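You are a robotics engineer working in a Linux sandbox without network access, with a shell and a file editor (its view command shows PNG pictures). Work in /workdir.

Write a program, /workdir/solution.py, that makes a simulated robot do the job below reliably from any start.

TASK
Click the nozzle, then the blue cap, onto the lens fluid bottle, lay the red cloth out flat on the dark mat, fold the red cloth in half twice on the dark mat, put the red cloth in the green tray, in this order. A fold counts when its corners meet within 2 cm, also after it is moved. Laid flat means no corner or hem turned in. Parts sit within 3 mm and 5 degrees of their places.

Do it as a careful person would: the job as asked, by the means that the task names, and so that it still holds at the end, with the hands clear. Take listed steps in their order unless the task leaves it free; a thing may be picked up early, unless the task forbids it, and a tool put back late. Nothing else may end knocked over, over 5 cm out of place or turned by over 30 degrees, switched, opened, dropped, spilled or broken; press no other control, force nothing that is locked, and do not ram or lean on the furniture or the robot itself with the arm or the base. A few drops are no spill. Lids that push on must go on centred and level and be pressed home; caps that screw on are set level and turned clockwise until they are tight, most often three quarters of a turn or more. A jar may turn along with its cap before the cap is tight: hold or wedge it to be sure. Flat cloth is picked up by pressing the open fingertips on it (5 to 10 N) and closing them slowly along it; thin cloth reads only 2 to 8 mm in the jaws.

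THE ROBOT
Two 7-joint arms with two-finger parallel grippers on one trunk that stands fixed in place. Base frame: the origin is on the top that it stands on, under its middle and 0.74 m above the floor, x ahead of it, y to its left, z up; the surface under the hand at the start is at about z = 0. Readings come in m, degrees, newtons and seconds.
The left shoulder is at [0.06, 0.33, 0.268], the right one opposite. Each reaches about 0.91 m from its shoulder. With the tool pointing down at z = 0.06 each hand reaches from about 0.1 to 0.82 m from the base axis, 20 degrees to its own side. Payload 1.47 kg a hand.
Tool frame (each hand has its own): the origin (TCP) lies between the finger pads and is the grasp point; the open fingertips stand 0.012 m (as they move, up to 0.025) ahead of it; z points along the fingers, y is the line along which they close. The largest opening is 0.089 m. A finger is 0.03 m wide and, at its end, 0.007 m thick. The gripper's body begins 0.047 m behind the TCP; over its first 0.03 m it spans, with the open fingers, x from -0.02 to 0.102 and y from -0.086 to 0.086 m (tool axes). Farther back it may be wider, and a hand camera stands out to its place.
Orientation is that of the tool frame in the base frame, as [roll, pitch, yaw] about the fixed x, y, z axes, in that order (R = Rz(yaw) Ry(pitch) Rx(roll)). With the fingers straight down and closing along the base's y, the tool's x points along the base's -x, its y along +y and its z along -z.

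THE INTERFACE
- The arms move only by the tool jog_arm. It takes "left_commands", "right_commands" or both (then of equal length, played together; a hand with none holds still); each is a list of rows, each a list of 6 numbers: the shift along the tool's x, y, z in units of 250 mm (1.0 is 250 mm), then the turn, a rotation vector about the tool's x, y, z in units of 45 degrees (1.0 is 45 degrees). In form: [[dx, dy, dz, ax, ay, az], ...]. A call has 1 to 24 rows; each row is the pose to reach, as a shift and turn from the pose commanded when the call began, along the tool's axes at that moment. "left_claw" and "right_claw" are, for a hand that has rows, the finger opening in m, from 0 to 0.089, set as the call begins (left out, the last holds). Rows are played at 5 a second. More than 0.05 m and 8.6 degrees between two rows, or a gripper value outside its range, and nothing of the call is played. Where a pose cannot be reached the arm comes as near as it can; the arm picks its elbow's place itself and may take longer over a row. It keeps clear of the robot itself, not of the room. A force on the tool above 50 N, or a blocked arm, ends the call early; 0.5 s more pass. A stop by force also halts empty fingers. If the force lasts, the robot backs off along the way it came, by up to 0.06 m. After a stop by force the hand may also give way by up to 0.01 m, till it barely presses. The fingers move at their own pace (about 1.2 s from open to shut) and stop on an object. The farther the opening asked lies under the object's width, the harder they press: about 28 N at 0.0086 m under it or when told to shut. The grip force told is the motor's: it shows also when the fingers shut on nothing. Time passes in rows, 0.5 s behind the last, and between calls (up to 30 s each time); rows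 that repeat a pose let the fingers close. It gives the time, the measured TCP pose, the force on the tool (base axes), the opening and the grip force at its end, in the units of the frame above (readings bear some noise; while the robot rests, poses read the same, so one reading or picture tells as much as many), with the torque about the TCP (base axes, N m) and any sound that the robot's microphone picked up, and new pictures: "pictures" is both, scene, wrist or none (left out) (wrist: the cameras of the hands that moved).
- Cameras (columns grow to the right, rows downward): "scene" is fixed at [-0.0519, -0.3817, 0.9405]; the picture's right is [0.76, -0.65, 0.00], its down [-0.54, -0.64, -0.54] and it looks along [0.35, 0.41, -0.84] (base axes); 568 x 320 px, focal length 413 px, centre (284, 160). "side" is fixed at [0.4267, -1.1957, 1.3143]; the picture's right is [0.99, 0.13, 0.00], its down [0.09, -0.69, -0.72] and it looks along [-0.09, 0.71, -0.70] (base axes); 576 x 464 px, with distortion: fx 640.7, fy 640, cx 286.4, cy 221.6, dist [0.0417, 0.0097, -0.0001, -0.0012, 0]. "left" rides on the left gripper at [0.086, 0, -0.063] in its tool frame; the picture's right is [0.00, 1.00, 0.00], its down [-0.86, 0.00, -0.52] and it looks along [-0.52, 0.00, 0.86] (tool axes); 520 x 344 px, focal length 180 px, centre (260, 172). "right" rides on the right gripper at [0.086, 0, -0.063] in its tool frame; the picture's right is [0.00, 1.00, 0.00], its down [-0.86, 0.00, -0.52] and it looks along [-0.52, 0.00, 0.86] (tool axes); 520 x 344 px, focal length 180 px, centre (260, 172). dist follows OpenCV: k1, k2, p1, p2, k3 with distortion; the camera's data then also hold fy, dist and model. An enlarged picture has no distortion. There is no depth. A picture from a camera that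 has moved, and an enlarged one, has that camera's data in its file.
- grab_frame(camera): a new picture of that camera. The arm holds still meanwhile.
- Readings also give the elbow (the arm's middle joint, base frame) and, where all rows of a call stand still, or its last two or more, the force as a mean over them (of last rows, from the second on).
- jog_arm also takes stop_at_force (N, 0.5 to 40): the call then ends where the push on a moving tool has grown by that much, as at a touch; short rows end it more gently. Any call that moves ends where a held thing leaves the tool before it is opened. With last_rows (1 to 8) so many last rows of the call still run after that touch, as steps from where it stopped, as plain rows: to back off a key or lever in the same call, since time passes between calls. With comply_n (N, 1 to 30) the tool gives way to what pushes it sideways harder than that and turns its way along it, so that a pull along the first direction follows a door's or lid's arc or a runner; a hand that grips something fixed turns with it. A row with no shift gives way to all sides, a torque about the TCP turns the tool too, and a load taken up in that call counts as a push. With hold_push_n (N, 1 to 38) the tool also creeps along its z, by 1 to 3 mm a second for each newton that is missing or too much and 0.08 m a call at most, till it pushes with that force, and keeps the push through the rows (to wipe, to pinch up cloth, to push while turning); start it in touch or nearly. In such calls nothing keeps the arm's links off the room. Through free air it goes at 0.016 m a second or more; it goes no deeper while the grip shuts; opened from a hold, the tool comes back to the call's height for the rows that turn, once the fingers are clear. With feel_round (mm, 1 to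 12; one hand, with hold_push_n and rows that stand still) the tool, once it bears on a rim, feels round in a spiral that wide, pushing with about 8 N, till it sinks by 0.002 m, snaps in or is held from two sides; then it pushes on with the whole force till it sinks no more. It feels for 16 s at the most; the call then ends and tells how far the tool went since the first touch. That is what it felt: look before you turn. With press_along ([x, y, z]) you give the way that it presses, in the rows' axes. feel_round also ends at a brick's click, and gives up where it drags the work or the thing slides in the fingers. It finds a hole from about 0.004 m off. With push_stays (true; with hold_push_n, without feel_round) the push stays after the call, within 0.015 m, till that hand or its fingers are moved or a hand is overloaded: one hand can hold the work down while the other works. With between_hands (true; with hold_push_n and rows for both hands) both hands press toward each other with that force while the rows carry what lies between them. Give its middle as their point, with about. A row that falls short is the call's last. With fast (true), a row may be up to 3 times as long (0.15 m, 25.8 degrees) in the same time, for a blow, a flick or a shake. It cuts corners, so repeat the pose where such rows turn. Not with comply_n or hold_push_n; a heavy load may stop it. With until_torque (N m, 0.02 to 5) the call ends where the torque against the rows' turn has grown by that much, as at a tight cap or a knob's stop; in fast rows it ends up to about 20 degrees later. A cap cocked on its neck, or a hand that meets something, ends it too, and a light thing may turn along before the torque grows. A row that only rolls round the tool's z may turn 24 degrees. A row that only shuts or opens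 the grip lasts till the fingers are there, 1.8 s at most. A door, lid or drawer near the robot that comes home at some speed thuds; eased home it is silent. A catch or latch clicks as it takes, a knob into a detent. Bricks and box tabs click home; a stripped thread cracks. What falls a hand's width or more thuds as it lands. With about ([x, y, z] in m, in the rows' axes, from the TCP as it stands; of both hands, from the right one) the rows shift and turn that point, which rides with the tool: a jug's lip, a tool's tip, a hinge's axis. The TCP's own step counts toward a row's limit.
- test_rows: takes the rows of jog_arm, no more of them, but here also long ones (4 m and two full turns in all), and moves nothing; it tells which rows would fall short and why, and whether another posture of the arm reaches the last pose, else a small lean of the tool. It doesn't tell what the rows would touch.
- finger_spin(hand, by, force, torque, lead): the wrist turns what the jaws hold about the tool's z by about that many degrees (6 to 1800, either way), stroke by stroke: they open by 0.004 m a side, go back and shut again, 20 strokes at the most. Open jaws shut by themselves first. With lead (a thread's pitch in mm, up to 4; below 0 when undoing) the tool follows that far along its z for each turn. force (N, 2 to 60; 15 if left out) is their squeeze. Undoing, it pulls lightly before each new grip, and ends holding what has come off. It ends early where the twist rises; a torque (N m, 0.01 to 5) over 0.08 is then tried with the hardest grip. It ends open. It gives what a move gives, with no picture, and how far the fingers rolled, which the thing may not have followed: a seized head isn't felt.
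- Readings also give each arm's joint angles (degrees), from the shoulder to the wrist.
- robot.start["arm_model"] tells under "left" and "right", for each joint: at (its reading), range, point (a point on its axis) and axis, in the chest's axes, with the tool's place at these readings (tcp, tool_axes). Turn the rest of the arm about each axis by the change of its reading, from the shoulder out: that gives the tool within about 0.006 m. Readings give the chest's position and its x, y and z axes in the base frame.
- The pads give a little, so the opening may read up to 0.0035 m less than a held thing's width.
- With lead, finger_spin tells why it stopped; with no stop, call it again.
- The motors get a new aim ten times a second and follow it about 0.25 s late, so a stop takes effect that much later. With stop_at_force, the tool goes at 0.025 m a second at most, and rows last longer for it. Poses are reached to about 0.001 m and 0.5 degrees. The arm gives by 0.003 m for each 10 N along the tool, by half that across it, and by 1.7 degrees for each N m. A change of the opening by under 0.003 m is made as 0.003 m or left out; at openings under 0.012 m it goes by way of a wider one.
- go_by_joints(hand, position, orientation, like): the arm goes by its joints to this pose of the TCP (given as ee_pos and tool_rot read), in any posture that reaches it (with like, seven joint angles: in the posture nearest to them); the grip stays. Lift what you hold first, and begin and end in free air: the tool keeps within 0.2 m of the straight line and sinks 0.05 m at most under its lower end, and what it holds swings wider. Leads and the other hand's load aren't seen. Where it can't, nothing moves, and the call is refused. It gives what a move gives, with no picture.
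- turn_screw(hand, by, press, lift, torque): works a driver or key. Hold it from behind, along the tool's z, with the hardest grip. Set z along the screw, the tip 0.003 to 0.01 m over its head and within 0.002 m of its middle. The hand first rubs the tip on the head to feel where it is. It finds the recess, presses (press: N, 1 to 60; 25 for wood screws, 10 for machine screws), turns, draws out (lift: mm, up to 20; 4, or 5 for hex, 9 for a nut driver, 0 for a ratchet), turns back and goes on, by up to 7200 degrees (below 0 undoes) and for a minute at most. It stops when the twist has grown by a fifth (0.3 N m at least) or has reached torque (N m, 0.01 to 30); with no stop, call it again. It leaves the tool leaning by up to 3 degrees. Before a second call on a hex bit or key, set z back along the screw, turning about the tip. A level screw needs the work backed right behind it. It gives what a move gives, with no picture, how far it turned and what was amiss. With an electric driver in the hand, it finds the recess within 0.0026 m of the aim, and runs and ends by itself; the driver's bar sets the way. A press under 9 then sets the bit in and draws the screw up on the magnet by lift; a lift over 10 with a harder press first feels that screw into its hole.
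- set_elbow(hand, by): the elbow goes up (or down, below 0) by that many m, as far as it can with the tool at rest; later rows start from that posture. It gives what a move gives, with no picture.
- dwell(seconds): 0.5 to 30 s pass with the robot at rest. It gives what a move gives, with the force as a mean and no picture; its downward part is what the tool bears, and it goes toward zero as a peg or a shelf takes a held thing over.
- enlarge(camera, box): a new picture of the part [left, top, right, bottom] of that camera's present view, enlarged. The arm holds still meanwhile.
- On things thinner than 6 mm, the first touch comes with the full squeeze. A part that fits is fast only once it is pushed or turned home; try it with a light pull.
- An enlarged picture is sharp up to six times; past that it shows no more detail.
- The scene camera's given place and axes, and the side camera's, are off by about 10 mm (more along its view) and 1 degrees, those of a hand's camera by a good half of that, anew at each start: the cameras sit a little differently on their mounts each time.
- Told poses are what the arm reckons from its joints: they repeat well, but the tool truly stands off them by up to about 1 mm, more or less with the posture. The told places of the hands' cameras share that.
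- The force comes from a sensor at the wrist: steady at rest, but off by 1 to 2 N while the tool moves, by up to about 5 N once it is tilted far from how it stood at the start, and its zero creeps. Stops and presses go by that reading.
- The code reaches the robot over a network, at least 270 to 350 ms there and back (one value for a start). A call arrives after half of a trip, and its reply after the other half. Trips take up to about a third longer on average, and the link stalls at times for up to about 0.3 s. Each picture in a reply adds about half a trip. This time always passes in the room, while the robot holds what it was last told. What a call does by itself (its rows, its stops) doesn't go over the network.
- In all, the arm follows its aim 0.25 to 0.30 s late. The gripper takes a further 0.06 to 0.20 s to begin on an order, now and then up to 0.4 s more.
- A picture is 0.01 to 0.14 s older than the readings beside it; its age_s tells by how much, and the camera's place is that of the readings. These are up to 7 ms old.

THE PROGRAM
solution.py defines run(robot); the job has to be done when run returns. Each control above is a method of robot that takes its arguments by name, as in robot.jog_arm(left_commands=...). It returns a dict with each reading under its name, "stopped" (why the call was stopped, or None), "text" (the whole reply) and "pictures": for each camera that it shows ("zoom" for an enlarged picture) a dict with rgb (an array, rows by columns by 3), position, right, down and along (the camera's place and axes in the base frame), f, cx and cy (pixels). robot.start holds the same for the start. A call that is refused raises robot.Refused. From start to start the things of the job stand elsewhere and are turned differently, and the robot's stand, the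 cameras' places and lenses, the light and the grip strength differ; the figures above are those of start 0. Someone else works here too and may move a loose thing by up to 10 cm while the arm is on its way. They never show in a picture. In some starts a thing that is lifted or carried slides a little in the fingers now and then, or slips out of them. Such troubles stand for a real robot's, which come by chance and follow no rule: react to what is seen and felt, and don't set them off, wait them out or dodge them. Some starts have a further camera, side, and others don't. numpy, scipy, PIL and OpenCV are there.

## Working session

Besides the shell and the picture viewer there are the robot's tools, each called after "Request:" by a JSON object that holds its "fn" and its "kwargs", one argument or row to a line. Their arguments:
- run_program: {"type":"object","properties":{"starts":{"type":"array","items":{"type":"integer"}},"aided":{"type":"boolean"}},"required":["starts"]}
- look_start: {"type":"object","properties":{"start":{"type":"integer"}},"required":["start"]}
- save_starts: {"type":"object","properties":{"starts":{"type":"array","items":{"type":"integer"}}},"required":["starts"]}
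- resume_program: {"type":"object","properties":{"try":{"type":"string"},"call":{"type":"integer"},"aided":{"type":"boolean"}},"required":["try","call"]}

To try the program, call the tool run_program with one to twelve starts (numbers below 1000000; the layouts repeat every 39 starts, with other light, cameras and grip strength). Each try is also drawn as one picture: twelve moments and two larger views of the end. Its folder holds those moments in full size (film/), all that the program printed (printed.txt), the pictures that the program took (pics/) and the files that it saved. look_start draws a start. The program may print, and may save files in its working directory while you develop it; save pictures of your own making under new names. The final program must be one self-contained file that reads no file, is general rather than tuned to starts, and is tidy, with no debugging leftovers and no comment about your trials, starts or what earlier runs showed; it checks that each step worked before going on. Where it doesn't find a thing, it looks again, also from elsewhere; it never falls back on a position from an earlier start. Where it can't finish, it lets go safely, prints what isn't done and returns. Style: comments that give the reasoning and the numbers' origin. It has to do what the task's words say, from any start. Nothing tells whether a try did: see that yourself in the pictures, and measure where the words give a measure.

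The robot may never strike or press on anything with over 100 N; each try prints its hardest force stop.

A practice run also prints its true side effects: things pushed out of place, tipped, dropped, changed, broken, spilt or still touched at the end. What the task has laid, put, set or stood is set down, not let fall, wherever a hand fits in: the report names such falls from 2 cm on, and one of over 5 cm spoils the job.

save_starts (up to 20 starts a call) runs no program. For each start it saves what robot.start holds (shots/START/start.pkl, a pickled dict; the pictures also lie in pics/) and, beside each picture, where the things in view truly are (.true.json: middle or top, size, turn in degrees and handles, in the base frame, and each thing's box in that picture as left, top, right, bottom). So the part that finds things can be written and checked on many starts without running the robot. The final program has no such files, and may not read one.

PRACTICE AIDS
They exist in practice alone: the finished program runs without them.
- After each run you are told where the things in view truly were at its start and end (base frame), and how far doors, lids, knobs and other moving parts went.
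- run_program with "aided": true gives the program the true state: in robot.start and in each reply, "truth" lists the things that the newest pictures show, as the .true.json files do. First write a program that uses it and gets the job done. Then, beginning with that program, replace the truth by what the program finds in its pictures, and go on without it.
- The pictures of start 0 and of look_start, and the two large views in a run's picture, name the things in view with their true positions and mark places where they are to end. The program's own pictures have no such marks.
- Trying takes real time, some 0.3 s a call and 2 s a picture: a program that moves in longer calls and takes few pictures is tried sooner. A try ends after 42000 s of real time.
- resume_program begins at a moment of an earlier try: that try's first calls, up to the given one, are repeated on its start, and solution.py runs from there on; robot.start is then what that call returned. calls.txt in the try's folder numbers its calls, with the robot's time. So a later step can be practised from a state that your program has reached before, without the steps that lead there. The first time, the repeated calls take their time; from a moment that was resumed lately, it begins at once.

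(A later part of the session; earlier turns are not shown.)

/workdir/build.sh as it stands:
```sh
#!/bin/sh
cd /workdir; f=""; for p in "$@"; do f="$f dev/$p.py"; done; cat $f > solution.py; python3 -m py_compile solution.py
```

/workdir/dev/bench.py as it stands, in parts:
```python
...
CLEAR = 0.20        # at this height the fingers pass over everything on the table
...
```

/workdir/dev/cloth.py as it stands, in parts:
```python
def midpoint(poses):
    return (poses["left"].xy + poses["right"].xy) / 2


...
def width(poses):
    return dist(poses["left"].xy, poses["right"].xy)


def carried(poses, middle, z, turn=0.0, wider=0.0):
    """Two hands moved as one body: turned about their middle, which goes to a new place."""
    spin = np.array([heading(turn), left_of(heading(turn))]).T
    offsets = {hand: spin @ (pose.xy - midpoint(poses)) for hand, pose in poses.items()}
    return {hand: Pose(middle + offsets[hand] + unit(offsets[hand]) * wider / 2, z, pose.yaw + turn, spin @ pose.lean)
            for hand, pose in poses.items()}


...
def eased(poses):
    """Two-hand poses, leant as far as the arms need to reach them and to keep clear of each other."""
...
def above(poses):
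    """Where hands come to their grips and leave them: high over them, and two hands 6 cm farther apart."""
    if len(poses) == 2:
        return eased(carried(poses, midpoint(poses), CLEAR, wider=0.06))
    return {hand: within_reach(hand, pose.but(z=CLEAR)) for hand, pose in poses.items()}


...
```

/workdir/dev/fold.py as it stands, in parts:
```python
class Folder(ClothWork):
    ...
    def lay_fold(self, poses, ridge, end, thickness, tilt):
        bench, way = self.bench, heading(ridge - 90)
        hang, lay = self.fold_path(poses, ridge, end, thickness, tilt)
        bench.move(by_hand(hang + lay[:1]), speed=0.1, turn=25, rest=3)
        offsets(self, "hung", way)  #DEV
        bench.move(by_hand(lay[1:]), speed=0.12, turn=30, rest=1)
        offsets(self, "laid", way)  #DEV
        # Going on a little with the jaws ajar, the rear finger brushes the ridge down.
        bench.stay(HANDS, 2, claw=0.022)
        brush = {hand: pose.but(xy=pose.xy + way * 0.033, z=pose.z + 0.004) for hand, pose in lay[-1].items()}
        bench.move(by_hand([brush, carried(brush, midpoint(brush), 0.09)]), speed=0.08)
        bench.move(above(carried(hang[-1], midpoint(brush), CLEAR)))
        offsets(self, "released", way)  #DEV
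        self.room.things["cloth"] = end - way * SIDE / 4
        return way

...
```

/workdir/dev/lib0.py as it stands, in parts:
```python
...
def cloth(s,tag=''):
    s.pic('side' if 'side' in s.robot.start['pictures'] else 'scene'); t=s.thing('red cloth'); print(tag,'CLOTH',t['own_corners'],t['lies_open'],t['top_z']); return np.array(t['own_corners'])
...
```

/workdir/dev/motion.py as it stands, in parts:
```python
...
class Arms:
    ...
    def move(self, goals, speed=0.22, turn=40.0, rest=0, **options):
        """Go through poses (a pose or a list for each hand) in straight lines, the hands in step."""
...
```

```bash
cd /workdir && cat dev/flatten.py
```

```text
def grips_at(shape, tip, toward):
    """Places to pinch a tip, each with the azimuth of the ridge that the jaws will raise; the best first."""
    arms = sorted(tip.arms, key=lambda arm: -arm @ toward)
    if 72 < tip.angle < 108 and tip.chance > 0.3:
        # A square corner is taken just inside one hem, best with the ridge along the line that will be
        # pulled taut; a tab stays under the outer finger, which later draws the ridge out again.
        grips = [(tip.xy + along * 0.013 + across * 0.031, azimuth(-along)) for along, across in (arms, arms[::-1])]
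        grips = [grip for grip in grips if shape.depth(grip[0]) > 0.007]
        if grips:
            return grips
    # Otherwise go in toward the bulk of the cloth nearby: a crease made close to a corner stays as a dog-ear.
    cloth = shape.plan.place(np.argwhere(shape.mask)[::5, ::-1])
    inward = unit(cloth[np.linalg.norm(cloth - tip.xy, axis=1) < 0.06].mean(axis=0) - tip.xy)
    if tip.angle > 140:
        return [(tip.xy + inward * 0.031, azimuth(inward) + 90 + turn) for turn in (0, 30, -30)]
    return [(tip.xy + inward * 0.045, azimuth(-inward) + turn) for turn in (0, 35, -35)]


def pair_worth(shape, a, b):
    """How well two tips promise to open the cloth. Best are the two ends of one hem."""
    length, worth = dist(a.xy, b.xy), 0.0
    for tip, other in ((a, b), (b, a)):
        aside = np.degrees(np.arccos(np.clip(max(arm @ unit(other.xy - tip.xy) for arm in tip.arms), -1, 1)))
        worth += tip.chance * np.interp(aside, (12, 35), (2.0, 1.0))
    # Tips farther apart than a hem is long would fold the cloth to a triangle.
    return worth + np.interp(length, (0.15, 0.27, 0.305, 0.33), (0.0, 1.0, 1.0, -0.5 if shape.area < 0.4 * SIDE ** 2 else -2.5))


def hem_pairs(shape, corner):
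    """(worth, corner, point) for points part of the way along a corner's two hems.

    Hung from such a pair, the cloth lets the corner's other hem fall straight, which brings out the next corner.
    """
    for way, length in itertools.product((1, -1), (0.17, 0.2, 0.145)):
        along = shape.follow(corner, way)
        beyond = along[np.linalg.norm(shape.line[along] - corner.xy, axis=1) > length]
        if len(beyond):
            point = Tip(shape, beyond[0])
            point.angle, point.chance = 180, 0.0
            point.k = "h"  #DEV
            # Of a heap, hardly any other tip is what it seems.
            yield 2 * corner.chance + 8 * min(shape.straight_run(corner, way), 0.15) - 3 * abs(length - 0.17) \
                + (0.7 if shape.area < 0.4 * SIDE ** 2 else -0.4), corner, point


class Flattener(ClothWork):
    """Lays the cloth out flat on the mat."""

    def __init__(self, bench):
        super().__init__(bench)
        self.random = np.random.default_rng(0)
        self.last_held, self.missed, self.last_area, self.chanciness = [], [], 0.0, 0.0
        # The flat cloth is to lie as far right as tray and bottle allow, for the right arm's reach.
        mat = self.room.mat
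        for y in np.arange(max(mat.middle[1] - 0.06, 0.10), mat.middle[1] + 0.08, 0.01):
            sheet = Rectangle((0.41, y), 0, (SIDE + 0.08, SIDE))
            hem = np.linspace(*sheet.corners()[2:], 9)
            if self.room.tray.outside(hem).min() > 0.04 and sheet.outside(self.room.things["bottle"]) > 0.07:
                break
        self.place = sheet.middle

    def lay_flat(self):
        """Spread the cloth by its best corners until it lies open, then sweep out what is left."""
        swept, pulls = [], 0
        for _ in range(ROUNDS):
            shape = self.view(tag="flat")
            on_mat = self.room.mat.outside(shape.line).max() < 0 < self.room.tray.outside(shape.line).min() - 0.005
            lies_open = shape.area > 0.8 * SIDE ** 2 and shape.sides.min() > 0.22 and shape.missing.max() < 0.03
            if on_mat and lies_open:
                faults = self.faults(shape)
                LOG("FAULTS", [(round(1000 * f[0]), f[1], f[2]) for f in faults if f[0] > 0.008])  #DEV
                if self.sweep_worst(shape, faults, swept):
                    continue
                # A corner that was once turned in keeps a slight curl, which shortens its lane.
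                if max(faults)[0] < 0.014:
                    if pulls < 2 and self.square_up(shape):
                        pulls += 1
                        continue
                    return shape
            # What sweeping leaves is folded under. A large flap falls open when the cloth hangs; a
            # small one has set, and has to come to the top.
            stuck = shape.area < self.last_area + 0.03 * SIDE ** 2
            turn_over = on_mat and lies_open and (stuck or shape.area > 0.97 * SIDE ** 2)
            plan = self.plan_spread(shape, stuck, turn_over)
            swept, pulls, self.last_held, self.last_area = [], 0, [], 0.0 if turn_over else shape.area
            if plan:
                self.spread(*plan)
            else:
                self.fetch(shape)
        raise Failed("the cloth would not lie flat")

    def fetch(self, shape):
        """Lift the cloth by one tip, so that it unfolds by its weight, and draw it out on the mat."""
        options = []
        for tip in shape.tips:
            worth = tip.chance + 0.2 * self.random.random()
            for xy, ridge in grips_at(shape, tip, tip.arms[0])[:2]:
                for hand in HANDS:
                    for yaw in (ridge, ridge + 180):
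                        pose = astride(hand, xy, yaw)
                        # In the end the cloth trails behind the hand as it lay, with the same face up.
                        last = pose.yaw + wrap(azimuth(-self.DRAW[hand]) - azimuth(tip.inward))
                        twist = abs(last - arm_azimuth(hand, self.place))
                        if self.grip_room({hand: pose}) > 0:
                            cost = np.linalg.norm(pose.lean) / 30 + max(twist - 100, 0) / 200 + arm_radius(hand, xy)
                            options.append((worth - cost - 30 * strain({hand: pose}), hand, pose, last))
        if not options:
            raise Failed("the cloth shows no tip to take it by")
        _, hand, pose, last = max(options, key=lambda option: option[0])
        mark(self, [pose.xy], "fetch " + hand[0])  #DEV
        if self.pinch({hand: pose}):
            self.draw_out(hand, last)
        else:
            self.withdraw([hand])

    DRAW = {"left": heading(80), "right": heading(-80)}     # each hand draws toward its own side

    def draw_out(self, hand, yaw):
        """Carry the cloth, hanging from one hand, to the other side of the mat and draw it back across."""
        bench, way = self.bench, self.DRAW[hand]
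        held = bench.aim[hand].but(lean=(0, 0))
        yaw = np.clip(yaw, *(arm_azimuth(hand, self.place) + np.array([-125, 125])))
        middle = self.room.mat.middle
        ends = [Pose(self.place + way * 0.15 + (-0.05, 0.03 + aside), 0.03, yaw) for aside in np.arange(0, 0.08, 0.01)]
        end = max(ends, key=lambda end: min(self.room.margin({hand: within_reach(hand, end.but(xy=end.xy + way * 0.02))}), 0.008)).xy
        start = end - way * 0.335
        start[1] = np.clip(start[1], middle[1] - 0.13, bench.parking["left"].xy[1] - 0.22)
        # Hanging by a corner the cloth is 0.41 m long; from 0.54 m it clears the bottle.
        high = [held.but(z=0.25), held.but(z=0.54), Pose((held.xy + start) / 2, 0.54, (held.yaw + yaw) / 2),
                Pose(start, 0.48, yaw)]
        bench.move({hand: [within_reach(hand, pose) for pose in high]}, rest=5)
        low = [Pose(start + way * 0.01, 0.40, yaw)] + [Pose(end + way * run, z, yaw) for run, z in ((-0.025, 0.07), (0.005, 0.045), (0, 0.03))]
        bench.move({hand: [within_reach(hand, pose) for pose in low]}, speed=0.15)
        self.unpinch([hand], way)
        self.room.things["cloth"] = self.place

    def plan_spread(self, shape, stuck, turn_over):
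        """The most promising pair of tips that the two hands can take, with the way to carry them."""
        offers = [(pair_worth(shape, a, b), a, b) for a, b in itertools.combinations(shape.tips, 2)]
        offers += [pair for tip in shape.tips if tip.chance > 0.4 and not turn_over for pair in hem_pairs(shape, tip)]
        pairs = []
        for worth, a, b in offers:
            # The same two tips again would only bring the same result.
            again = sum(min(dist(xy, a.xy), dist(xy, b.xy)) < 0.07 for xy in self.last_held) == 2
            missed = sum(min(dist(xy, a.xy), dist(xy, b.xy)) < 0.05 for xy in self.missed)
            if dist(a.xy, b.xy) > 0.12 and worth > 0:
                pairs.append((worth + self.chanciness * self.random.random() - 2.0 * (again and stuck) - missed, a, b))
        self.chanciness = min(self.chanciness + 0.1, 0.5)
        for _, a, b in sorted(pairs, key=lambda pair: -pair[0])[:12]:
            ways = [*self.ways_to_hang(shape, a, b, turn_over), *self.ways_to_hang(shape, b, a, turn_over)]
            if ways:
                LOG("PAIR", a.k, b.k, round(dist(a.xy, b.xy), 2), "worth %.2f" % _, "over", turn_over)  #DEV
                return max(ways, key=lambda option: option[0])[1:]
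        return None

    def stances(self, shape, hand, tip, toward):
        """(cost, pose) for the ways in which a hand can stand on a tip."""
        for rank, (xy, ridge) in enumerate(grips_at(shape, tip, toward)):
            for flip, lean in itertools.product((0, 180), (0, 12)):
                # Hands that stand close have to lean away from each other.
                pose = astride(hand, xy, ridge + flip, heading(ridge) * lean * np.sign(heading(ridge) @ toward))
                if self.grip_room({hand: pose}) > 0.002:
                    yield rank / 200 + flip / 90000 + np.linalg.norm(pose.lean) / 1500, pose

    def ways_to_hang(self, shape, left, right, turn_over):
        """Workable ways (score, grips, path, direction of the lay) for these tips in these hands."""
        line = unit(left.xy - right.xy)
        if abs(wrap(90 - azimuth(line))) > 115:
            return
        stances = itertools.product(self.stances(shape, "left", left, -line), self.stances(shape, "right", right, line))
        grips = ((a + b, dict(zip(HANDS, poses))) for (a, b), poses in
                 sorted((tuple(zip(*pair)) for pair in stances), key=lambda pair: sum(pair[0])))
        for cost, poses in itertools.islice((grip for grip in grips if self.grip_room(grip[1]) > 0.002), 6):
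            # Drawn on the way that it already trails, the cloth keeps the same face up.
            middle, turn = midpoint(poses), wrap(90 - bearing(poses))
            way = 1 if ((middle - shape.middle) @ heading(-turn) > -0.02) != turn_over else -1
            hang = np.array([0.225 if way > 0 else self.room.mat.middle[0] + 0.18, self.place[1]])
            # Off the mat the cloth goes up first, to pass over the bottle.
            shares = np.linspace(0, 1, 7) ** (1 if self.room.mat.outside(shape.middle) < 0 else 2.2)
            path = [carried(upright(poses), middle + (hang - middle) * t, z, turn * t)
                    for t, z in zip(shares, (0.14, 0.25, 0.36, 0.38, 0.38, 0.38, 0.38))]
            # Near the end of its range a wrist stops turning along, and the cloth twists instead.
            twist = 0.0
            for step, share in zip(path, shares):
                for hand, limits in (("left", (-150, 140)), ("right", (-105, 190))):
                    free, middle_yaw = step[hand].yaw, arm_azimuth(hand, step[hand].xy)
                    yaw = free + (np.clip(free, *limits) - free) * min(1, 3 * share)
                    step[hand].yaw = np.clip(yaw, middle_yaw - 163, middle_yaw + 163)
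                    twist = max(twist, abs(step[hand].yaw - free))
            steps = [poses] + [eased(step) for step in path]
            halfway = [{hand: a[hand].toward(b[hand], 0.5) for hand in HANDS} for a, b in zip(steps, steps[1:])]
            room = min(self.path_room(path), *(self.room.margin(step) + 0.005 for step in halfway))
            if room > 0.002:
                room = min(room, 0.01) + min(self.path_room(self.lay_path(path[-1], way, self.place[1])[-1:]), 0) / 2
                yield room - (abs(turn) + 10 * twist) / 30000 - cost, poses, path, way

    @staticmethod
    def lay_path(poses, way, y):
        """The cloth hangs 0.245 m long; drawing it 0.04 m farther than that pulls it straight."""
        return [carried(upright(poses), np.array([midpoint(poses)[0] + way * run, y]), z)
                for run, z in ((0.02, 0.31), (0.245, 0.07), (0.29, 0.045), (0.285, 0.03))]

    def pull_taut(self):
        """Part the hands until the cloth between them pulls with 2 N, then ease off."""
        bench = self.bench
        poses = dict(bench.aim)
        middle, z = midpoint(poses), poses["left"].z
        # Grips on opposite corners are 0.35 m apart; a pull along that line would skew the weave.
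        bench.move(carried(poses, middle, z, wider=0.34 - width(poses)), speed=0.025, stop_at_force=2)
        return carried(poses, middle, z, wider=width(bench.aim) - 0.005 - width(poses))

    def spread(self, poses, path, way):
        """Hang the cloth from two tips, pull them apart and draw it down flat across the mat."""
        bench = self.bench
        mark(self, [p.xy for p in poses.values()], "way %d" % way)  #DEV
        held = self.pinch(poses)
        self.missed = [] if len(held) == 2 else self.missed + [poses[hand].xy for hand in HANDS if hand not in held]
        if len(held) < 2:
            return self.unpinch(HANDS)
        bench.move(by_hand(path))
        taut = self.pull_taut()
        held = self.holding(HANDS)
        LOG("TAUT %.3f" % width(taut), held)  #DEV
        if len(held) < 2:
            for hand in HANDS:
                if hand not in held:
                    bench.park(hand)
            for hand in held:
                self.draw_out(hand, bench.aim[hand].yaw)
            return
        bench.move(taut, rest=5)
        lays = [self.lay_path(taut, way, self.place[1] + aside) for aside in np.arange(0, 0.09, 0.01)]
        lay = max(lays, key=lambda lay: min(self.path_room(lay[1:]), 0.008))
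        bench.move(by_hand(lay), speed=0.15)
        self.last_held = [bench.aim[hand].xy for hand in HANDS]
        self.unpinch(HANDS, (way, 0))
        self.room.things["cloth"] = midpoint(lay[-1]) - (way * 0.11, 0)

    def faults(self, shape):
        """(shortfall, side, share) for the lanes along both hems and the middle, toward each side."""
        return [(SIDE - np.ptp(shape.span(*shape.lane(side, share))), side, share)
                for side in range(4) for share in (0.02, 0.5, 0.98)]

    def sweep_worst(self, shape, faults, swept):
        """Sweep along the lane that falls shortest, unless that has proved of no use. True if it swept."""
        options = []
        for shortfall, side, share in faults:
            start, end = shape.lane(side, share)
            # The fault lies at the end where the outline falls back, or else where the shading is uneven.
            cut = dist(start, end) - shape.span(start, end)[1]
            start, end = shape.lane(side, np.clip(share, 0.06, 0.94))
            way = unit(end - start)
            rough = shape.roughness(end - way * 0.08, end - way * 0.006)
            in_vain = [was for xy, along, was in swept if was < shortfall + 0.004
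                       and dist(xy, end) < 0.06 and (along @ way > 0.7 or shortfall > 0.014)]
            if shortfall > 0.008 and not in_vain and sum(was < shortfall + 0.004 for _, _, was in swept[-2:]) < 2:
                options.append((shortfall + 2 * cut + rough / 50, shortfall, start, end))
        for _, shortfall, start, end in sorted(options, key=lambda option: -option[0]):
            way = unit(end - start)
            # The finger starts behind the free edge of anything that is folded back, and runs out past the hem.
            if len(swept) < 5 and self.sweep(start + way * 0.045, end - way * (shortfall + 0.035), start + way * (SIDE + 0.012)):
                swept.append((end, way, shortfall))
                return True
        return False

    def sweep(self, pin, start, end):
        """Hold the cloth down with one hand and slide the other's fingertips over it. False if they can't."""
        bench, way, options = self.bench, unit(end - start), []
        for hand in HANDS:
            for lean, side, turn in np.ndindex(3, 2, 4):
                poses = {hand: by_fingertips(hand, start, azimuth(way) + 90 + 180 * side, way * 12 * lean),
                         OTHER[hand]: by_fingertips(OTHER[hand], pin, azimuth(way) + 90 * turn)}
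                last = within_reach(hand, poses[hand].but(xy=poses[hand].xy + end - start))
                room = min(self.grip_room(poses), self.grip_room({**poses, hand: last}))
                options.append((min(room, 0.015) - strain(poses), room, hand, poses, last))
        _, room, hand, poses, last = max(options, key=lambda option: option[0])
        LOG("SWEEP room %.3f" % room, hand, start, end)  #DEV
        if room < 0:
            return False
        mark(self, [start, end], "sweep")  #DEV
        self.hover(poses)
        self.set_on(poses, 0.012)
        bench.stay([OTHER[hand]], 3, hold_push_n=8)
        bench.stay([hand], 2, hold_push_n=3)
        bench.move({hand: last.but(z=bench.aim[hand].z)}, speed=0.04, rest=1, hold_push_n=3)
        self.withdraw(HANDS)
        return True

    def square_up(self, shape):
        """Pull the shorter diagonal out: a woven cloth keeps a skew, which would part the folded corners."""
        diagonals = np.linalg.norm(shape.corners[:2] - shape.corners[2:], axis=1)
        LOG("SKEW", diagonals)  #DEV
        if np.ptp(diagonals) < 0.006:
            return False
        ends = shape.corners[int(np.argmin(diagonals))::2]
        for a, b in (ends, ends[::-1]):
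            way = unit(b - a)
            if self.sweep(a + way * 0.04, b - way * 0.04, b + way * (np.ptp(diagonals) / 2 + 0.006 - 0.04)):
                return True
        return False
```

```bash
cd /workdir && cat dev/space.py dev/clothsee.py dev/aid.py dev/aid2.py dev/aid3.py dev/r8.py dev/devtools.py; cat tools/dry.py
```

```text
def body(hand, pose):
    """Balls (x, y, z, radius) that cover the arm at this pose, with its elbow up.

    The hand's sizes are those told for the gripper and its camera; upper arm (0.298 m) and forearm
    (0.351 m) come from the arm model.
    """
    R, shoulder = pose.R, SHOULDER[hand]
    own = np.array([[0, 0, 0.005, 0.025], [0, 0.055, -0.055, 0.032], [0, -0.055, -0.055, 0.032],
                    [0.075, 0.025, -0.075, 0.035], [0.075, -0.025, -0.075, 0.035],
                    [0, 0, -0.09, 0.05], [0, 0, -0.14, 0.05], [0, 0, -0.19, 0.05], [0, 0, -0.25, 0.055]])
    flange = pose.p - 0.247 * R[:, 2] - shoulder
    wrist = flange - 0.076 * unit(flange - R[:, 2] * (flange @ R[:, 2]))
    span = np.linalg.norm(wrist)
    along = (0.298 ** 2 - 0.351 ** 2 + span ** 2) / (2 * span)
    up = unit(np.array([0, 0, span ** 2]) - wrist * wrist[2])
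    elbow = wrist / span * along + up * np.sqrt(max(0.298 ** 2 - along ** 2, 0))
    links = np.vstack([np.linspace(wrist, elbow, 7), np.linspace(elbow, 0 * elbow, 6)[1:]]) + shoulder
    return np.vstack([np.c_[pose.p + own[:, :3] @ R.T, own[:, 3]], np.c_[links, np.full(len(links), 0.06)]])


def gap(balls, others):
    between = np.linalg.norm(balls[:, None, :3] - others[None, :, :3], axis=2)
    return float((between - balls[:, None, 3] - others[None, :, 3]).min())


def post(xy, height, radius):
    return np.array([[xy[0], xy[1], z, radius] for z in np.arange(0, height + 0.001, radius)])


class Room:
    """What is known of the table: the mat, the tray and the places of the small things."""

    def __init__(self):
        self.mat = self.tray = None
        self.things = {}

    def rim(self):
        """Balls that cover the tray's rim."""
        corners = self.tray.corners()
        points = np.linspace(corners, np.roll(corners, 1, axis=0), 12).reshape(-1, 2)
        return np.c_[points, np.full((len(points), 2), TRAY_HEIGHT / 2)]

    def before_wall(self, balls):
        """A wall stands 10 cm behind the mat, and further right a window sill juts out to 6 cm."""
        free = np.where(balls[:, 1] - balls[:, 3] < self.mat.middle[1] - 0.1, 0.055, 0.085)
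        return float((self.mat.middle[0] + self.mat.size[0] / 2 + free - balls[:, 0] - balls[:, 3]).min())

    def off_wall(self, hand, pose):
        """The pose, leant back about the fingertips as far as the arm's reach and the wall ask for."""
        for lean in range(0, 36, 3):
            leant = within_reach(hand, pose.but(lean=pose.lean + (lean, 0)))
            leant = leant.but(xy=pose.xy - FINGERTIP * (leant.R - pose.R)[:2, 2])
            if self.before_wall(body(hand, leant)) > 0.003:
                break
        return leant

    def arm_room(self, hand, pose):
        """How far, in m, an arm at this pose is from the ends of its joints, the wall and the robot's posts."""
        own = body(hand, pose)
        return min(0.645 - stretch(hand, pose), stretch(hand, pose) - 0.138,
                   (168 - abs(pose.yaw - arm_azimuth(hand, pose.xy))) / 1000, self.before_wall(own),
                   gap(own[:9], np.vstack([post((0, 0), 0.3, 0.035), post(SHOULDER[hand], 0.27, 0.065)])))

    def margin(self, poses):
        """The least room, in m, that hands at work on the cloth have at these poses; below 0 they can't be there."""
        balls = {hand: body(hand, pose) for hand, pose in poses.items()}
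        room = [gap(*balls.values())] if len(balls) == 2 else []
        for hand, pose in poses.items():
            room += [self.arm_room(hand, pose), arm_radius(hand, pose.xy) - 0.15,
                     gap(balls[hand], post(self.things["bottle"], 0.08, 0.026)) - 0.01]
            if pose.z < 0.055:
                room += [abs(self.tray.outside(pose.xy)) - 0.025, gap(balls[hand][1:9], self.rim())]
        return min(room)

SIDE = 0.29     # the cloth is a square of this side


class Tip:
    """A point where the cloth's outline turns outward sharply."""

    def __init__(self, shape, index):
        line, count = shape.line, len(shape.line)
        self.index = index
        fits = []
        for way in (1, -1):
            arm = line[(index + way * np.arange(3, 15)) % count]
            middle = arm.mean(axis=0)
            axis = np.linalg.svd(arm - middle)[2][0]
            fits.append((middle, axis * np.sign(axis @ (arm[-1] - arm[0]))))
        (p, a), (q, b) = fits
        self.arms = (a, b)
        self.angle = float(np.degrees(np.arccos(np.clip(a @ b, -1, 1))))
        self.inward = unit(a + b + 0.01 * left_of(a - b))
        self.xy = line[index]
        apex = p + a * np.linalg.lstsq(np.c_[a, -b], q - p, rcond=None)[0][0]
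        if dist(apex, self.xy) < 0.005:
            self.xy = apex
        # The odds of a true corner lying flat fall with the sheen and with the angle's distance from
        # a right one (a logistic fit on tips whose kind was known).
        odds = np.exp(-2.7 - min(abs(self.angle - 88), 40) / 19) / (self.sheen(shape) + 0.005)
        self.chance = odds / (1 + odds)

    def sheen(self, shape):
        """How pale the rim is near the tip: a fold shines where it turns down, a hem doesn't."""
        near = (self.index + np.arange(-14, 15)) % len(shape.line)
        inward = np.array([unit(left_of(shape.line[(k + 2) % len(shape.line)] - shape.line[k - 2])) for k in near])
        # Cuts across the outline, from 4 mm outside to 10 mm inside.
        rgb = shape.plan.sample(shape.line[near, None] + np.linspace(-0.004, 0.01, 15)[:, None] * inward[:, None]) + 1
        pale = rgb[..., 1:].mean(axis=-1)
        rim = pale[:, 3:10].max(axis=1) - np.maximum(pale[:, 0], pale[:, -3:].mean(axis=1))
        body = (pale / rgb[..., 0])[:, 7:]
        return np.maximum(rim, 0).mean() / np.median(rgb[:, -4:, 0]) + np.clip(body - np.percentile(body, 20), 0, 1).mean()


class Shape:
    """The cloth as one picture shows it from above."""

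    def __init__(self, plan, mask):
        self.plan, self.mask = plan, mask
        self.area = mask.sum() * plan.step ** 2
        self.middle = plan.place(np.argwhere(mask).mean(axis=0)[::-1])
        raw = ndimage.gaussian_filter1d(plan.place(outline(mask)), 1.2, axis=0, mode="wrap")
        if cv2.contourArea(raw.astype(np.float32), oriented=True) < 0:
            raw = raw[::-1]
        raw = np.vstack([raw, raw[:1]])
        run = np.r_[0, np.cumsum(np.linalg.norm(np.diff(raw, axis=0), axis=1))]
        # The outline runs counterclockwise with a point every 2 mm.
        self.line = np.stack([np.interp(np.arange(0, run[-1], 0.002), run, raw[:, k]) for k in (0, 1)], axis=1)
        ahead, behind = np.roll(self.line, -7, axis=0) - self.line, self.line - np.roll(self.line, 7, axis=0)
        turn = np.degrees(np.arctan2(behind[:, 0] * ahead[:, 1] - behind[:, 1] * ahead[:, 0],
                                     np.sum(behind * ahead, axis=1)))
        peaks = (turn > 35) & (turn == ndimage.maximum_filter1d(turn, 15, mode="wrap"))
        self.tips = [Tip(self, index) for index in np.flatnonzero(peaks)]
        self.whole = not (cv2.dilate(mask.astype(np.uint8), disc(4)) & ~plan.seen).any()
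        self.corners = self.fit_corners()
        self.sides = np.linalg.norm(np.roll(self.corners, -1, axis=0) - self.corners, axis=1)
        self.missing = np.array([-self.depth(corner) for corner in self.corners])

    def fit_corners(self):
        """Counterclockwise corners of the four straight lines that follow the outline best."""
        box = Rectangle.around(self.line).corners()
        corners = box
        for _ in range(2):
            along = np.roll(corners, -1, axis=0) - corners
            length = np.maximum(np.linalg.norm(along, axis=1), 1e-6)
            offset = self.line[:, None] - corners
            share = np.sum(offset * along, axis=2) / length ** 2
            away = np.abs(offset[..., 0] * along[:, 1] - offset[..., 1] * along[:, 0]) / length
            fits = []
            for side in range(4):
                points = self.line[(away.argmin(axis=1) == side) & (np.abs(share[:, side] - 0.5) < 0.4)]
                if len(points) < 10:
                    return box
                fits.append(cv2.fitLine((points * 1000).astype(np.float32), cv2.DIST_HUBER, 1.0, 0.01, 0.01)[:, 0])
            corners = np.array([(a[2:] + a[:2] * np.linalg.lstsq(np.c_[a[:2], -b[:2]], b[2:] - a[2:], rcond=None)[0][0])
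                                for a, b in zip(np.roll(fits, 1, axis=0), fits)], float) / 1000
            if np.abs(corners - box).max() > 0.05:
                return box
        return corners

    def follow(self, tip, way):
        """Indices of the outline's points from a tip on, counterclockwise (way 1) or clockwise (-1)."""
        return (tip.index + way * np.arange(150)) % len(self.line)

    def straight_run(self, tip, way):
        """How far from a tip the outline stays within 8 mm of a straight line."""
        points = self.line[self.follow(tip, way)] - tip.xy
        bent = (k for k in range(10, 150) if np.abs(points[:k] @ left_of(unit(points[k]))).max() > 0.008)
        return float(np.linalg.norm(points[next(bent, -1)]))

    def lane(self, side, share):
        """The ends of a line right across the cloth, from the opposite side to a place along this one."""
        a, b, c, d = np.roll(self.corners, -side, axis=0)
        return d + (c - d) * share, a + (b - a) * share

    def span(self, start, end):
        """How far from `start` toward `end` the cloth begins and ends, in a band 4 mm wide."""
        way, offsets = unit(end - start), self.line - start
        runs = (offsets @ way)[np.abs(offsets @ left_of(way)) < 0.002]
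        return (runs.min(), runs.max()) if len(runs) else (0.0, 0.0)

    def roughness(self, start, end):
        """How much the cloth's shading varies along a line; ridges and loose hems raise it."""
        light = np.log(self.plan.sample(np.linspace(start, end, 30)[None])[0, :, 0] + 5)
        return float(np.abs(np.diff(ndimage.gaussian_filter1d(light, 1))).sum())

    def depth(self, xy):
        """How far inside the outline a point lies (below 0: outside)."""
        return cv2.pointPolygonTest((self.line * 1000).astype(np.float32), tuple(np.asarray(xy) * 1000.0), True) / 1000


def find_cloth(picture, around, reach=0.3, step=0.001, z=0.002):
    """The largest red patch near a place, or None."""
    plan = Plan(picture, np.asarray(around) - reach, np.asarray(around) + reach, step, z)
    rgb = cv2.GaussianBlur(plan.rgb, (0, 0), 0.7)
    red = redness(rgb) * plan.seen
    core = next(blobs(cv2.morphologyEx((red > 0.2).astype(np.uint8), cv2.MORPH_OPEN, disc(2))), None)
    if core is None or core.sum() * step ** 2 < 0.004:
        return None
    mask = red > 0.5 * np.median(red[core])
    # Where the cloth slopes away from the camera it shines pale pink, while the table is yellowish.
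    r, g, b = np.moveaxis(rgb, -1, 0)
    pink = (r - g - np.abs(g - b) > 0.06 * r) & (g > 1.2 * np.median(g[core])) & plan.seen
    mask |= pink & (ndimage.distance_transform_edt(~mask) * step < 0.008)
    mask = cv2.morphologyEx(mask.astype(np.uint8), cv2.MORPH_CLOSE, disc(2))
    return Shape(plan, ndimage.binary_fill_holes(next(m for m in blobs(mask) if (m & core).any())))

class Var:
    def __init__(s): s.rng=np.random.default_rng(0); s.now={}
    def pick(s,name,opts):
        v=opts[int(s.rng.integers(len(opts)))]; s.now[name]=v; LOG('PICK',name,v); return v
V=Var(); DATA=[]; COUNT=[0]
def spread_of(C): return max(dist(a,b) for a in C for b in C)
def truth(w,tag,shot=False):
    b=w.bench; pic=b.note(b.robot.grab_frame(camera='scene'))['pictures']['scene']; t=b.robot.truth['red cloth']; C=np.array(t['own_corners'])
    if shot:
        u,v=project(pic,(C.mean(0)+b.aim['right'].p)/2); l=np.clip(u-130,0,568-260); tp=np.clip(v-73,0,320-146)
        z=b.robot.enlarge(camera='scene',box=[int(l),int(tp),int(l+260),int(tp+146)])['pictures']['zoom']; cv2.imwrite(f's_{COUNT[0]:02d}_{tag}.jpg',z['rgb'][:,:,::-1])
    LOG('TRUTH',tag,C.tolist(),'open',t['lies_open'],'top',t['top_z'],'d',[round(dist(C[i],C[j])*1000) for i,j in ((0,1),(1,2),(2,3),(3,0),(0,2),(1,3))]); return C
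def keep(w,hand,tag):
    b=w.bench; pic=b.picture(hand); DATA.append(dict(tag=tag,n=COUNT[0],pic=pic.data,mount=b.mounts[hand],truth=b.robot.truth['red cloth'],hand=hand,aim={h:(p.p,p.yaw,p.lean) for h,p in b.aim.items()}))
def label(w,sh,pic,hand,tag):
    b=w.bench; t=b.robot.truth['red cloth']; C=np.array(t['own_corners']); COUNT[0]+=1
    for tip in sh.tips:
        d=np.linalg.norm(C[:,:2]-tip.xy,axis=1); tip.k=int(np.argmin(d)) if d.min()<0.011 else None; tip.high=tip.k is not None and C[tip.k,2]>0.004
    LOG('LOOK',COUNT[0],tag,'call',b.robot.n,'t',b.reading['time'],'area %.3f'%(sh.area/SIDE**2),'open',t['lies_open'],'top',t['top_z'],'sides',(sh.sides*1000).round(),'miss',(sh.missing*1000).round(),'d',[round(dist(C[i],C[j])*1000) for i,j in ((0,1),(1,2),(2,3),(3,0),(0,2),(1,3))],[(tp.k,round(tp.angle)) for tp in sh.tips],'box',(Rectangle.around(sh.line).size*1000).round(),'tray',b.robot.truth['green tray']['centre'][:2])
    DATA.append(dict(tag=tag,n=COUNT[0],pic=pic.data,mount=b.mounts[hand],truth=t,mid=sh.middle)); pickle.dump(DATA,open('data.pkl','wb'))
    im=np.ascontiguousarray(np.clip(sh.plan.rgb,0,255).astype(np.uint8)[::-1,:,::-1]); w=V; w.im=im; w.plan=sh.plan; w.name=f'v_{COUNT[0]:02d}{tag}.jpg'; sh.C=C
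    for q in C: x,y=sh.plan.cell(q[:2]).astype(int); cv2.circle(im,(x,len(im)-1-y),3,(0,255,255),-1)
    cv2.putText(im,'%.2f'%t['lies_open'],(420,40),0,1.1,(255,255,255),2); cv2.imwrite(w.name,im)
def mark(w,pts,note=''):
    w=V
    for p in pts: x,y=w.plan.cell(p).astype(int); cv2.circle(w.im,(x,len(w.im)-1-y),8,(255,255,0),2)
    cv2.putText(w.im,note,(10,505),0,1.1,(255,255,255),2); cv2.imwrite(w.name,w.im)
def setup(robot,assemble=True):
    b=Bench(Spy(robot)); V.rng=np.random.default_rng(variant(robot)); b.survey(); r=b.room; T=b.robot.truth
    pickle.dump((b.mounts,r.mat.middle,r.mat.yaw,r.mat.size),open('calib.pkl','wb'))
    if assemble:
        a=Assembler(b)
        for part in (NOZZLE,CAP): a.fit(part); check(a,'DONE')
        LOG('STAGE assembled',b.reading['time'])
    else: r.things['bottle']=np.array(T['lens fluid bottle']['centre'][:2])
    r.things['cloth']=r.mat.middle+(-0.1,-0.45); return b
ORDER=[None]
def true_now(w):
    b=w.bench; b.note(b.robot.grab_frame(camera='scene')); return b.robot.truth['red cloth']
def sort_corners(w,sh,poses):
    u=heading(bearing(poses)); e=-left_of(u); C=sh.C[:,:2]-midpoint(poses)
    if np.ptp(C@u)>0.2: ORDER[0]=sorted(range(4),key=lambda k:(C[k]@u<0,C[k]@e<0)); ORDER[1:]=[1]   # frontL backL frontR backR
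    else:
        bottom=(ORDER[0][0],ORDER[0][2]); ORDER[0]=sorted(range(4),key=lambda k:(C[k]@e<0,(k not in bottom)==(C[k]@e>0))); ORDER[1:]=[2]  # outer front, inner front, ...
    LOG('OFF before',ORDER[1],'e',(C[ORDER[0]]@e*1000).round().astype(int).tolist(),'u',(C[ORDER[0]]@u*1000).round().astype(int).tolist())
def offsets(w,tag,way):
    t=true_now(w); C=np.array(t['own_corners'])[ORDER[0]]; b=w.bench; P=C[:,:2]-(b.aim['right'].xy if tag[0]=='c' else midpoint(b.aim))
    sp=spread_of(C) if ORDER[1]==2 else max(dist(C[0],C[1]),dist(C[2],C[3]))
    LOG('OFF',tag,ORDER[1],'e',(P@way*1000).round().astype(int).tolist(),'u',(P@left_of(way)*1000).round().astype(int).tolist(),'z',(C[:,2]*1000).round().astype(int).tolist(),'top',t['top_z'],'spread',round(sp*1000))

NAMES={'bottle':'lens fluid bottle','nozzle':'white dropper nozzle','blue cap':'blue dropper cap'}
def tr(b,name):
    t=b.robot.truth.get(name); return t and (t['centre'],t['yaw'],t['tilt'])
SEEN=[]; DROPS={}
def saw(w,part,tag,close,sight):
    b=w.bench; t=b.robot.truth.get(NAMES[part.name]); n=len(SEEN); foot,share,axis=sight.foot,sight.share,sight.axis
    c=foot+axis*(0.037 if part.name=='bottle' else part.height/2)
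    e=(c-t['centre'])*1000 if t else np.zeros(3); R=b.measured('right').R
    LOG('SAW',n,part.name,tag,'z%.2f'%close.position[2],'share %.2f %.2f'%(share,sight.score),'err',e.round(1),'axis',round(np.degrees(np.arccos(axis[2]))),round(azimuth(axis)),'true',t and t['tilt'])
    SEEN.append(dict(part=part.name,tag=tag,pic=close.data,mount=b.mounts['right'],truth=t,foot=foot,axis=axis,pose=(b.measured('right').p,R)))
    im=np.ascontiguousarray(close.rgb[:,:,::-1])
    for p in part.silhouette(close,foot,axis)[0][::3]: cv2.circle(im,tuple(np.rint(p).astype(int).tolist()),1,(0,0,255),-1)
    cv2.imwrite(f'a_{n:03d}{tag}{share:.2f}.jpg',im)
def check(w,tag):
    b=w.bench; T=b.robot.truth
    if not T: LOG('CHECK',tag,'snaps',b.snaps); return
    b.note(b.robot.grab_frame(camera='right'))
    B=np.array(T[NAMES['bottle']]['centre'])*(1,1,0)
    LOG('CHECK',tag,'snaps',b.snaps,'B',B[:2],T[NAMES['bottle']]['tilt'],*[(((T[NAMES[n]]['centre']-B)*1000).round().tolist(),T[NAMES[n]]['tilt']) for n in ('nozzle','blue cap') if NAMES[n] in T])
def drop(w,part):
    """test only: let the part fall on the way"""
    if not DROPS.get(part.name): return
    DROPS[part.name]-=1; b=w.bench; rs=np.random.RandomState(variant(b.robot)+DROPS[part.name]+len(part.name)); a=b.aim['right']
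    B=b.room.things['bottle']; xy=B+unit(np.array([.27,.03])-B)*.1
    b.move({'right':within_reach('right',a.but(xy=xy,z=.14,lean=heading(a.yaw)*rs.uniform(25,50)))}); b.stay(['right'],claw=.045); LOG('DROPPED')
def run(robot):
    out=[]
    try:
        b=setup(robot); fl=Flattener(b); fo=Folder(b); LOG('PLACE',fl.place)
        for cycle in range(CYCLES):
            if time.time()-_T0>LIMIT: break
            n0=COUNT[0]; sh=fl.lay_flat(); LOG('STAGE flat',COUNT[0]-n0); out.append('flat%d'%(COUNT[0]-n0))
            closed=fo.fold_once(sh)
            if closed is None: LOG('STAGE fold1 none'); out.append('none1'); continue
            for k in range(3):
                sh=fo.view(tag='strip'); LOG('STAGE fold1'); front=None
                if not (0.115<sh.sides.min() and np.sort(sh.sides)[1]<0.17 and np.sort(sh.sides)[2]>0.26): out.append('badstrip'); break
                front=fo.fold_again(sh,closed)
                if front is not None: break
                LOG('STAGE fold2 none'); out.append('none2')
            if front is None: continue
            sh=fo.view(tag='packet'); LOG('STAGE fold2 spread %.0f'%(1000*spread_of(sh.C))); out.append('P%.0f'%(1000*spread_of(sh.C)))
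            if sh.sides.max()>0.19: continue
            for goal in (0.085,None):
                if goal and b.room.tray.outside(sh.middle+front*(0.075+goal))<0.05: continue
                how=V.pick('how',('V','Sc','So','Sc','So')); ok=fo.to_tray(sh,front,how,goal)
                sh=fo.view(tag='moved' if goal else 'tray'); LOG('STAGE',how,ok,'spread %.0f'%(1000*spread_of(sh.C))); out.append(how+'%.0f'%(1000*spread_of(sh.C)))
            T=b.robot.truth['green tray']; b.room.tray=Rectangle(T['centre'][:2],T['yaw'],(0.222,0.222))
    except (Failed,robot.Refused) as e: LOG('EXC',repr(e)[:300]); out.append('EXC')
    except Exception: LOG('EXC',traceback.format_exc()); out.append('BUG')
    print(*out)
CYCLES=3; LIMIT=1100; ROUNDS=11

# ---------------------------------------------------------------- dev only
import time, json, pickle, traceback
np.set_printoptions(precision=4, suppress=True, linewidth=200)
_LOG=open('log.txt','w'); _T0=time.time()
def LOG(*a): print(*a,file=_LOG,flush=True)
def extra(r):
    return ' / '.join(l for l in r['text'].split('\n') if not l.startswith(('time','left_','right_','chest')) and 'joints allow' not in l)
class Spy:
    """wraps robot: logs each call, keeps truth"""
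    def __init__(s,robot):
        s._r=robot; s.start=robot.start; s.Refused=robot.Refused; s.truth={}; s.n=0; s._t(robot.start)
    def _t(s,r):
        for t in r.get('truth') or []: s.truth[t['name']]=t
    def __getattr__(s,name):
        f=getattr(s._r,name)
        def g(**kw):
            r=f(**kw); s._t(r); s.n+=1
            if name in ('jog_arm','go_by_joints','dwell','set_elbow'):
                hs=[h for h in HANDS if h+'_commands' in kw or kw.get('hand')==h] or HANDS
                o={k:v for k,v in kw.items() if not k.endswith('commands') and k not in ('like','orientation','position')}
                LOG(f"  #{s.n} {name} t{r['time']} real{time.time()-_T0:.0f}",o,*[f"| {h[0]} n{len(kw.get(h+'_commands',[]))} {r[h+'_ee_pos']} F{r[h+'_contact_force']} w{r[h+'_grip_width']} g{r[h+'_grasp_force']} J{[round(j) for j in r[h+'_joint angles']]}" for h in hs],extra(r)[:260])
            return r
        return g
def truecloth(a,tag=''):
    a.note(a.robot.grab_frame(camera='scene')) if 'red cloth' not in a.robot.truth or tag!='nopic' else None
    t=a.robot.truth['red cloth']; LOG(tag,'CLOTH',t['own_corners'],'open',t['lies_open'],'top',t['top_z']); return np.array(t['own_corners'])
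def project(pic,P):
    d=np.asarray(P,float)-pic['position']; z=d@pic['along']
    return np.stack([pic['cx']+pic['f']*(d@pic['right'])/z, pic['cy']+pic['f']*(d@pic['down'])/z],-1)
def snap(a,cam,P=None,zoom=1,name=None):
    pic=a.note(a.robot.grab_frame(camera=cam))['pictures'][cam]
    if P is not None:
        u,v=project(pic,P); H,W=pic['rgb'].shape[:2]; w,h=W/zoom,H/zoom
        l=np.clip(u-w/2,0,W-w); t=np.clip(v-h/2,0,H-h)
        pic=a.robot.enlarge(camera=cam,box=[int(l),int(t),int(l+w),int(t+h)])['pictures']['zoom']
    if name: cv2.imwrite(f'v_{name}.png',pic['rgb'][:,:,::-1])
    return pic
def variant(robot):
    return int(abs(robot.start['right_ee_pos'][0]*1e4+robot.start['left_ee_pos'][1]*1e4))
import sys,json,glob,time,os,pickle,collections
os.chdir('/tmp'); g={}; exec(open('/workdir/solution.py').read(),g); globals().update(g)
out=[]; g['LOG']=lambda *a:out.append(' '.join(map(str,a)))
for n in ('mark','offsets','sort_corners','keep'): g[n]=lambda *a,**k:None
g['DEEP']=0.04
class Dry(Bench):
    def __init__(s,start):
        T={}
        for f in glob.glob(f'/workdir/shots/{start%39}/pics/*.true.json'):
            for t in json.load(open(f))['things']: T[t['name']]=t
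        r=s.room=Room(); r.mat=Rectangle(T['dark mat']['top'][:2],0,(0.44,0.49)); r.tray=Rectangle(T['green tray']['centre'][:2],T['green tray']['yaw'],(0.222,0.222)); r.things=dict(bottle=np.array(T['lens fluid bottle']['centre'][:2]),cloth=0)
        s.parking={'left':Pose((0.26,max(0.48,r.mat.middle[1]+0.36)),0.28,10),'right':Pose((0.33,-0.27),0.30,0)}; s.aim=dict(s.parking); s.worst=1; s.reading=collections.defaultdict(float)
    def play(s,paths,claw=None,**o):
        for i in range(0,len(next(iter(paths.values()))),2):
            m=s.room.margin({**s.aim,**{h:p[i] for h,p in paths.items()}})
            if m<s.worst: s.worst=m; s.at={h:(p[i].p.round(2),round(p[i].yaw)) for h,p in paths.items()}
        for h,p in paths.items(): s.aim[h]=p[-1]
        return True
    def go(s,h,p): s.aim[h]=p
    def touch(s,h,p,t=0): s.aim[h]=p
    def opening(s,h): return 0.003
if __name__=='__main__':
  for f in sorted(glob.glob('/workdir/runs/%s*/data.pkl'%sys.argv[1])):
    st=int(f.split('start')[1].split('/')[0]); row=[]
    for d in pickle.load(open(f,'rb')):
        if 'mid' not in d: continue
        sh=find_cloth(Picture(d['pic'],d['mount']),d['mid'],0.26); C=np.array(d['truth']['own_corners'])
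        for t in sh.tips: q=np.linalg.norm(C[:,:2]-t.xy,axis=1); t.k=int(np.argmin(q)) if q.min()<0.011 else None
        b=Dry(st); fl=Flattener(b); fo=Folder(b); out.clear(); t0=time.time()
        if d['tag']=='strip': r='F2'+[l for l in out if l.startswith('PACKET')][0][6:] if fo.fold_again(sh,heading(35)) is not None else 'noF2'
        elif d['tag']=='packet': r='T' if fo.to_tray(sh,heading(-60),'Sc') else 'noT'
        elif d['tag']=='flat':
            it=iter([sh]); fl.view=lambda tag:next(it)
            try: fl.lay_flat(); r='F1' if fo.fold_once(sh) is not None else 'noF1'
            except StopIteration:
                p=[l for l in out if l.startswith(('PAIR','SWEEP'))]; r=('sw' if p[-1].startswith('SW') else 'p'+''.join(x[0] for x in p[-1].split()[1:3])+('o' if 'True' in p[-1] else '')) if p else 'fetch'
        else: continue
        row.append('%.2f:%s%s%s'%(d['truth']['lies_open'],r,'{%d}'%(time.time()-t0) if time.time()-t0>4 else '','(%d)'%(b.worst*1000) if b.worst<-0.005 else ''))
        if b.worst<-0.02 and len(sys.argv)>2: print('    ',row[-1],b.at)
    print(st,*row)
```

```bash
cd /workdir && time python3 tools/dry.py 034 v 2>&1 | cut -c1-330
```

```text
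0 0.31:p3h(-9) 0.35:pN0 0.47:p30 0.77:p30 0.77:p30 0.93:p23 0.94:p23 0.84:sw 0.87:p32
11 0.31:p3h 0.59:p32 0.96:F1 0.97:F1 0.46:F2 cost 33 25 [0.4256 0.2843] turn -4 tilt 42 0.24:T
12 0.30:p3h 0.35:fetch 0.22:p2h 0.27:p0N 0.40:p10 0.43:p10 0.48:p03 0.81:sw 0.83:sw
14 0.31:p3h 0.52:p32 0.94:sw 0.95:sw 0.96:F1 0.50:p1h 0.72:p12 0.88:sw 0.90:sw 0.90:sw 0.90:sw 0.92:sw 0.91:sw 0.91:sw
16 0.33:p3h 0.60:p32 0.84:p30 0.93:sw 0.94:sw 0.95:sw 0.96:F1(-19) 0.53:F2 cost 20 25 [0.3956 0.1943] turn 2 tilt 42 0.28:T
19 0.31:p3h 0.45:p31 0.47:p12 0.71:p32 0.95:sw 0.95:sw 0.95:sw 0.95:sw 0.96:sw
2 0.29:p3h 0.59:p0N 0.72:pN0 0.87:sw 0.89:sw 0.91:sw 0.16:fetch 0.30:p0h 0.30:p2h
22 0.28:p3h(-10) 0.63:p32 0.96:sw 0.98:sw 0.96:sw 0.94:sw 0.95:sw 0.82:sw 0.83:sw
26 0.31:p3h 0.42:p32 0.93:sw 0.95:sw 0.95:sw 0.95:sw 0.96:F1 0.52:F2 cost 19 25 [0.4556 0.0243] turn -3 tilt 25 0.29:T
4 0.28:p3h 0.31:p2h(-10) 0.70:p12 0.94:sw 0.97:sw 0.97:sw 0.98:sw 0.99:F1 0.51:F2 cost 29 25 [0.4256 0.1143] turn -5 tilt 25 0.27:T
     0.97:F1(-22) {'left': (array([0.39, 0.33, 0.2 ]), -55), 'right': (array([0.58, 0.07, 0.2 ]), 125)}
7 0.31:p3h 0.58:p32 0.95:sw 0.97:sw 0.97:F1(-22) 0.51:F2 cost 38 25 [0.3756 0.1143] turn -1 tilt 25 0.29:T
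9 0.32:p3h 0.57:p32 0.94:sw 0.96:sw 0.95:sw 0.95:sw 0.96:sw 0.96:sw 0.99:sw
real	0m31.573s
user	0m31.492s
sys	0m0.508s
```

```bash
cd /workdir && python3 - <<'E'
import re
s=open('dev/cloth.py').read()
s=s.replace('''    """Where hands come to their grips and leave them: high over them, and two hands 6 cm farther apart."""
    if len(poses) == 2:
        return eased(carried(poses, midpoint(poses), CLEAR, wider=0.06))''','''    """Where hands come to their grips and leave them: high over them, and close hands 6 cm farther apart."""
    if len(poses) == 2:
        return eased(carried(poses, midpoint(poses), CLEAR, wider=np.clip(0.27 - width(poses), 0, 0.06)))''')
open('dev/cloth.py','w').write(s)
s=open('dev/fold.py').read()
s=s.replace("bench.move(above(carried(hang[-1], midpoint(brush), CLEAR)))","bench.move(above(carried(hang[-1], midpoint(brush) - way * 0.04, CLEAR)))")
open('dev/fold.py','w').write(s)
E
./build.sh motion vision space clothsee things bench assemble cloth flatten fold devtools aid aid2 aid3 r8 && sed -i 's/if b.worst<-0.02 and/if b.worst<-0.008 and/' tools/dry.py && python3 tools/dry.py 034 v 2>&1 | cut -c1-230
```

```text
     0.31:p3h(-9) {'left': (array([0.23, 0.42, 0.38]), -150), 'right': (array([0.22, 0.08, 0.38]), -84)}
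0 0.31:p3h(-9) 0.35:pN0 0.47:p30 0.77:p30 0.77:p30 0.93:p23 0.94:p23 0.84:sw 0.87:p32
11 0.31:p3h 0.59:p32 0.96:F1 0.97:F1 0.46:F2 cost 33 25 [0.4256 0.2843] turn -4 tilt 42 0.24:T
12 0.30:p3h 0.35:fetch 0.22:p2h 0.27:p0N 0.40:p10 0.43:p10 0.48:p03 0.81:sw 0.83:sw
14 0.31:p3h 0.52:p32 0.94:sw 0.95:sw 0.96:F1 0.50:p1h 0.72:p12 0.88:sw 0.90:sw 0.90:sw 0.90:sw 0.92:sw 0.91:sw 0.91:sw
     0.96:F1(-8) {'left': (array([0.44, 0.34, 0.04]), 125), 'right': (array([0.59, 0.12, 0.04]), -55)}
16 0.33:p3h 0.60:p32 0.84:p30 0.93:sw 0.94:sw 0.95:sw 0.96:F1(-8) 0.53:F2 cost 20 25 [0.3956 0.1943] turn 2 tilt 42 0.28:T
19 0.31:p3h 0.45:p31 0.47:p12 0.71:p32 0.95:sw 0.95:sw 0.95:sw 0.95:sw 0.96:sw
2 0.29:p3h 0.59:p0N 0.72:pN0 0.87:sw 0.89:sw 0.91:sw 0.16:fetch 0.30:p0h 0.30:p2h
     0.28:p3h(-10) {'left': (array([0.23, 0.42, 0.38]), -150), 'right': (array([0.23, 0.08, 0.38]), -91)}
22 0.28:p3h(-10) 0.63:p32 0.96:sw 0.98:sw 0.96:sw 0.94:sw 0.95:sw 0.82:sw 0.83:sw
26 0.31:p3h 0.42:p32 0.93:sw 0.95:sw 0.95:sw 0.95:sw 0.96:F1 0.52:F2 cost 19 25 [0.4556 0.0243] turn -3 tilt 25 0.29:T
     0.31:p2h(-10) {'left': (array([0.3 , 0.38, 0.03]), -20), 'right': (array([0.3 , 0.04, 0.03]), -88)}
4 0.28:p3h 0.31:p2h(-10) 0.70:p12 0.94:sw 0.97:sw 0.97:sw 0.98:sw 0.99:F1 0.51:F2 cost 29 25 [0.4256 0.1143] turn -5 tilt 25 0.27:T
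7 0.31:p3h 0.58:p32 0.95:sw 0.97:sw 0.97:F1 0.51:F2 cost 38 25 [0.3756 0.1143] turn -1 tilt 25 0.29:T
9 0.32:p3h 0.57:p32 0.94:sw 0.96:sw 0.95:sw 0.95:sw 0.96:sw 0.96:sw 0.99:sw
```

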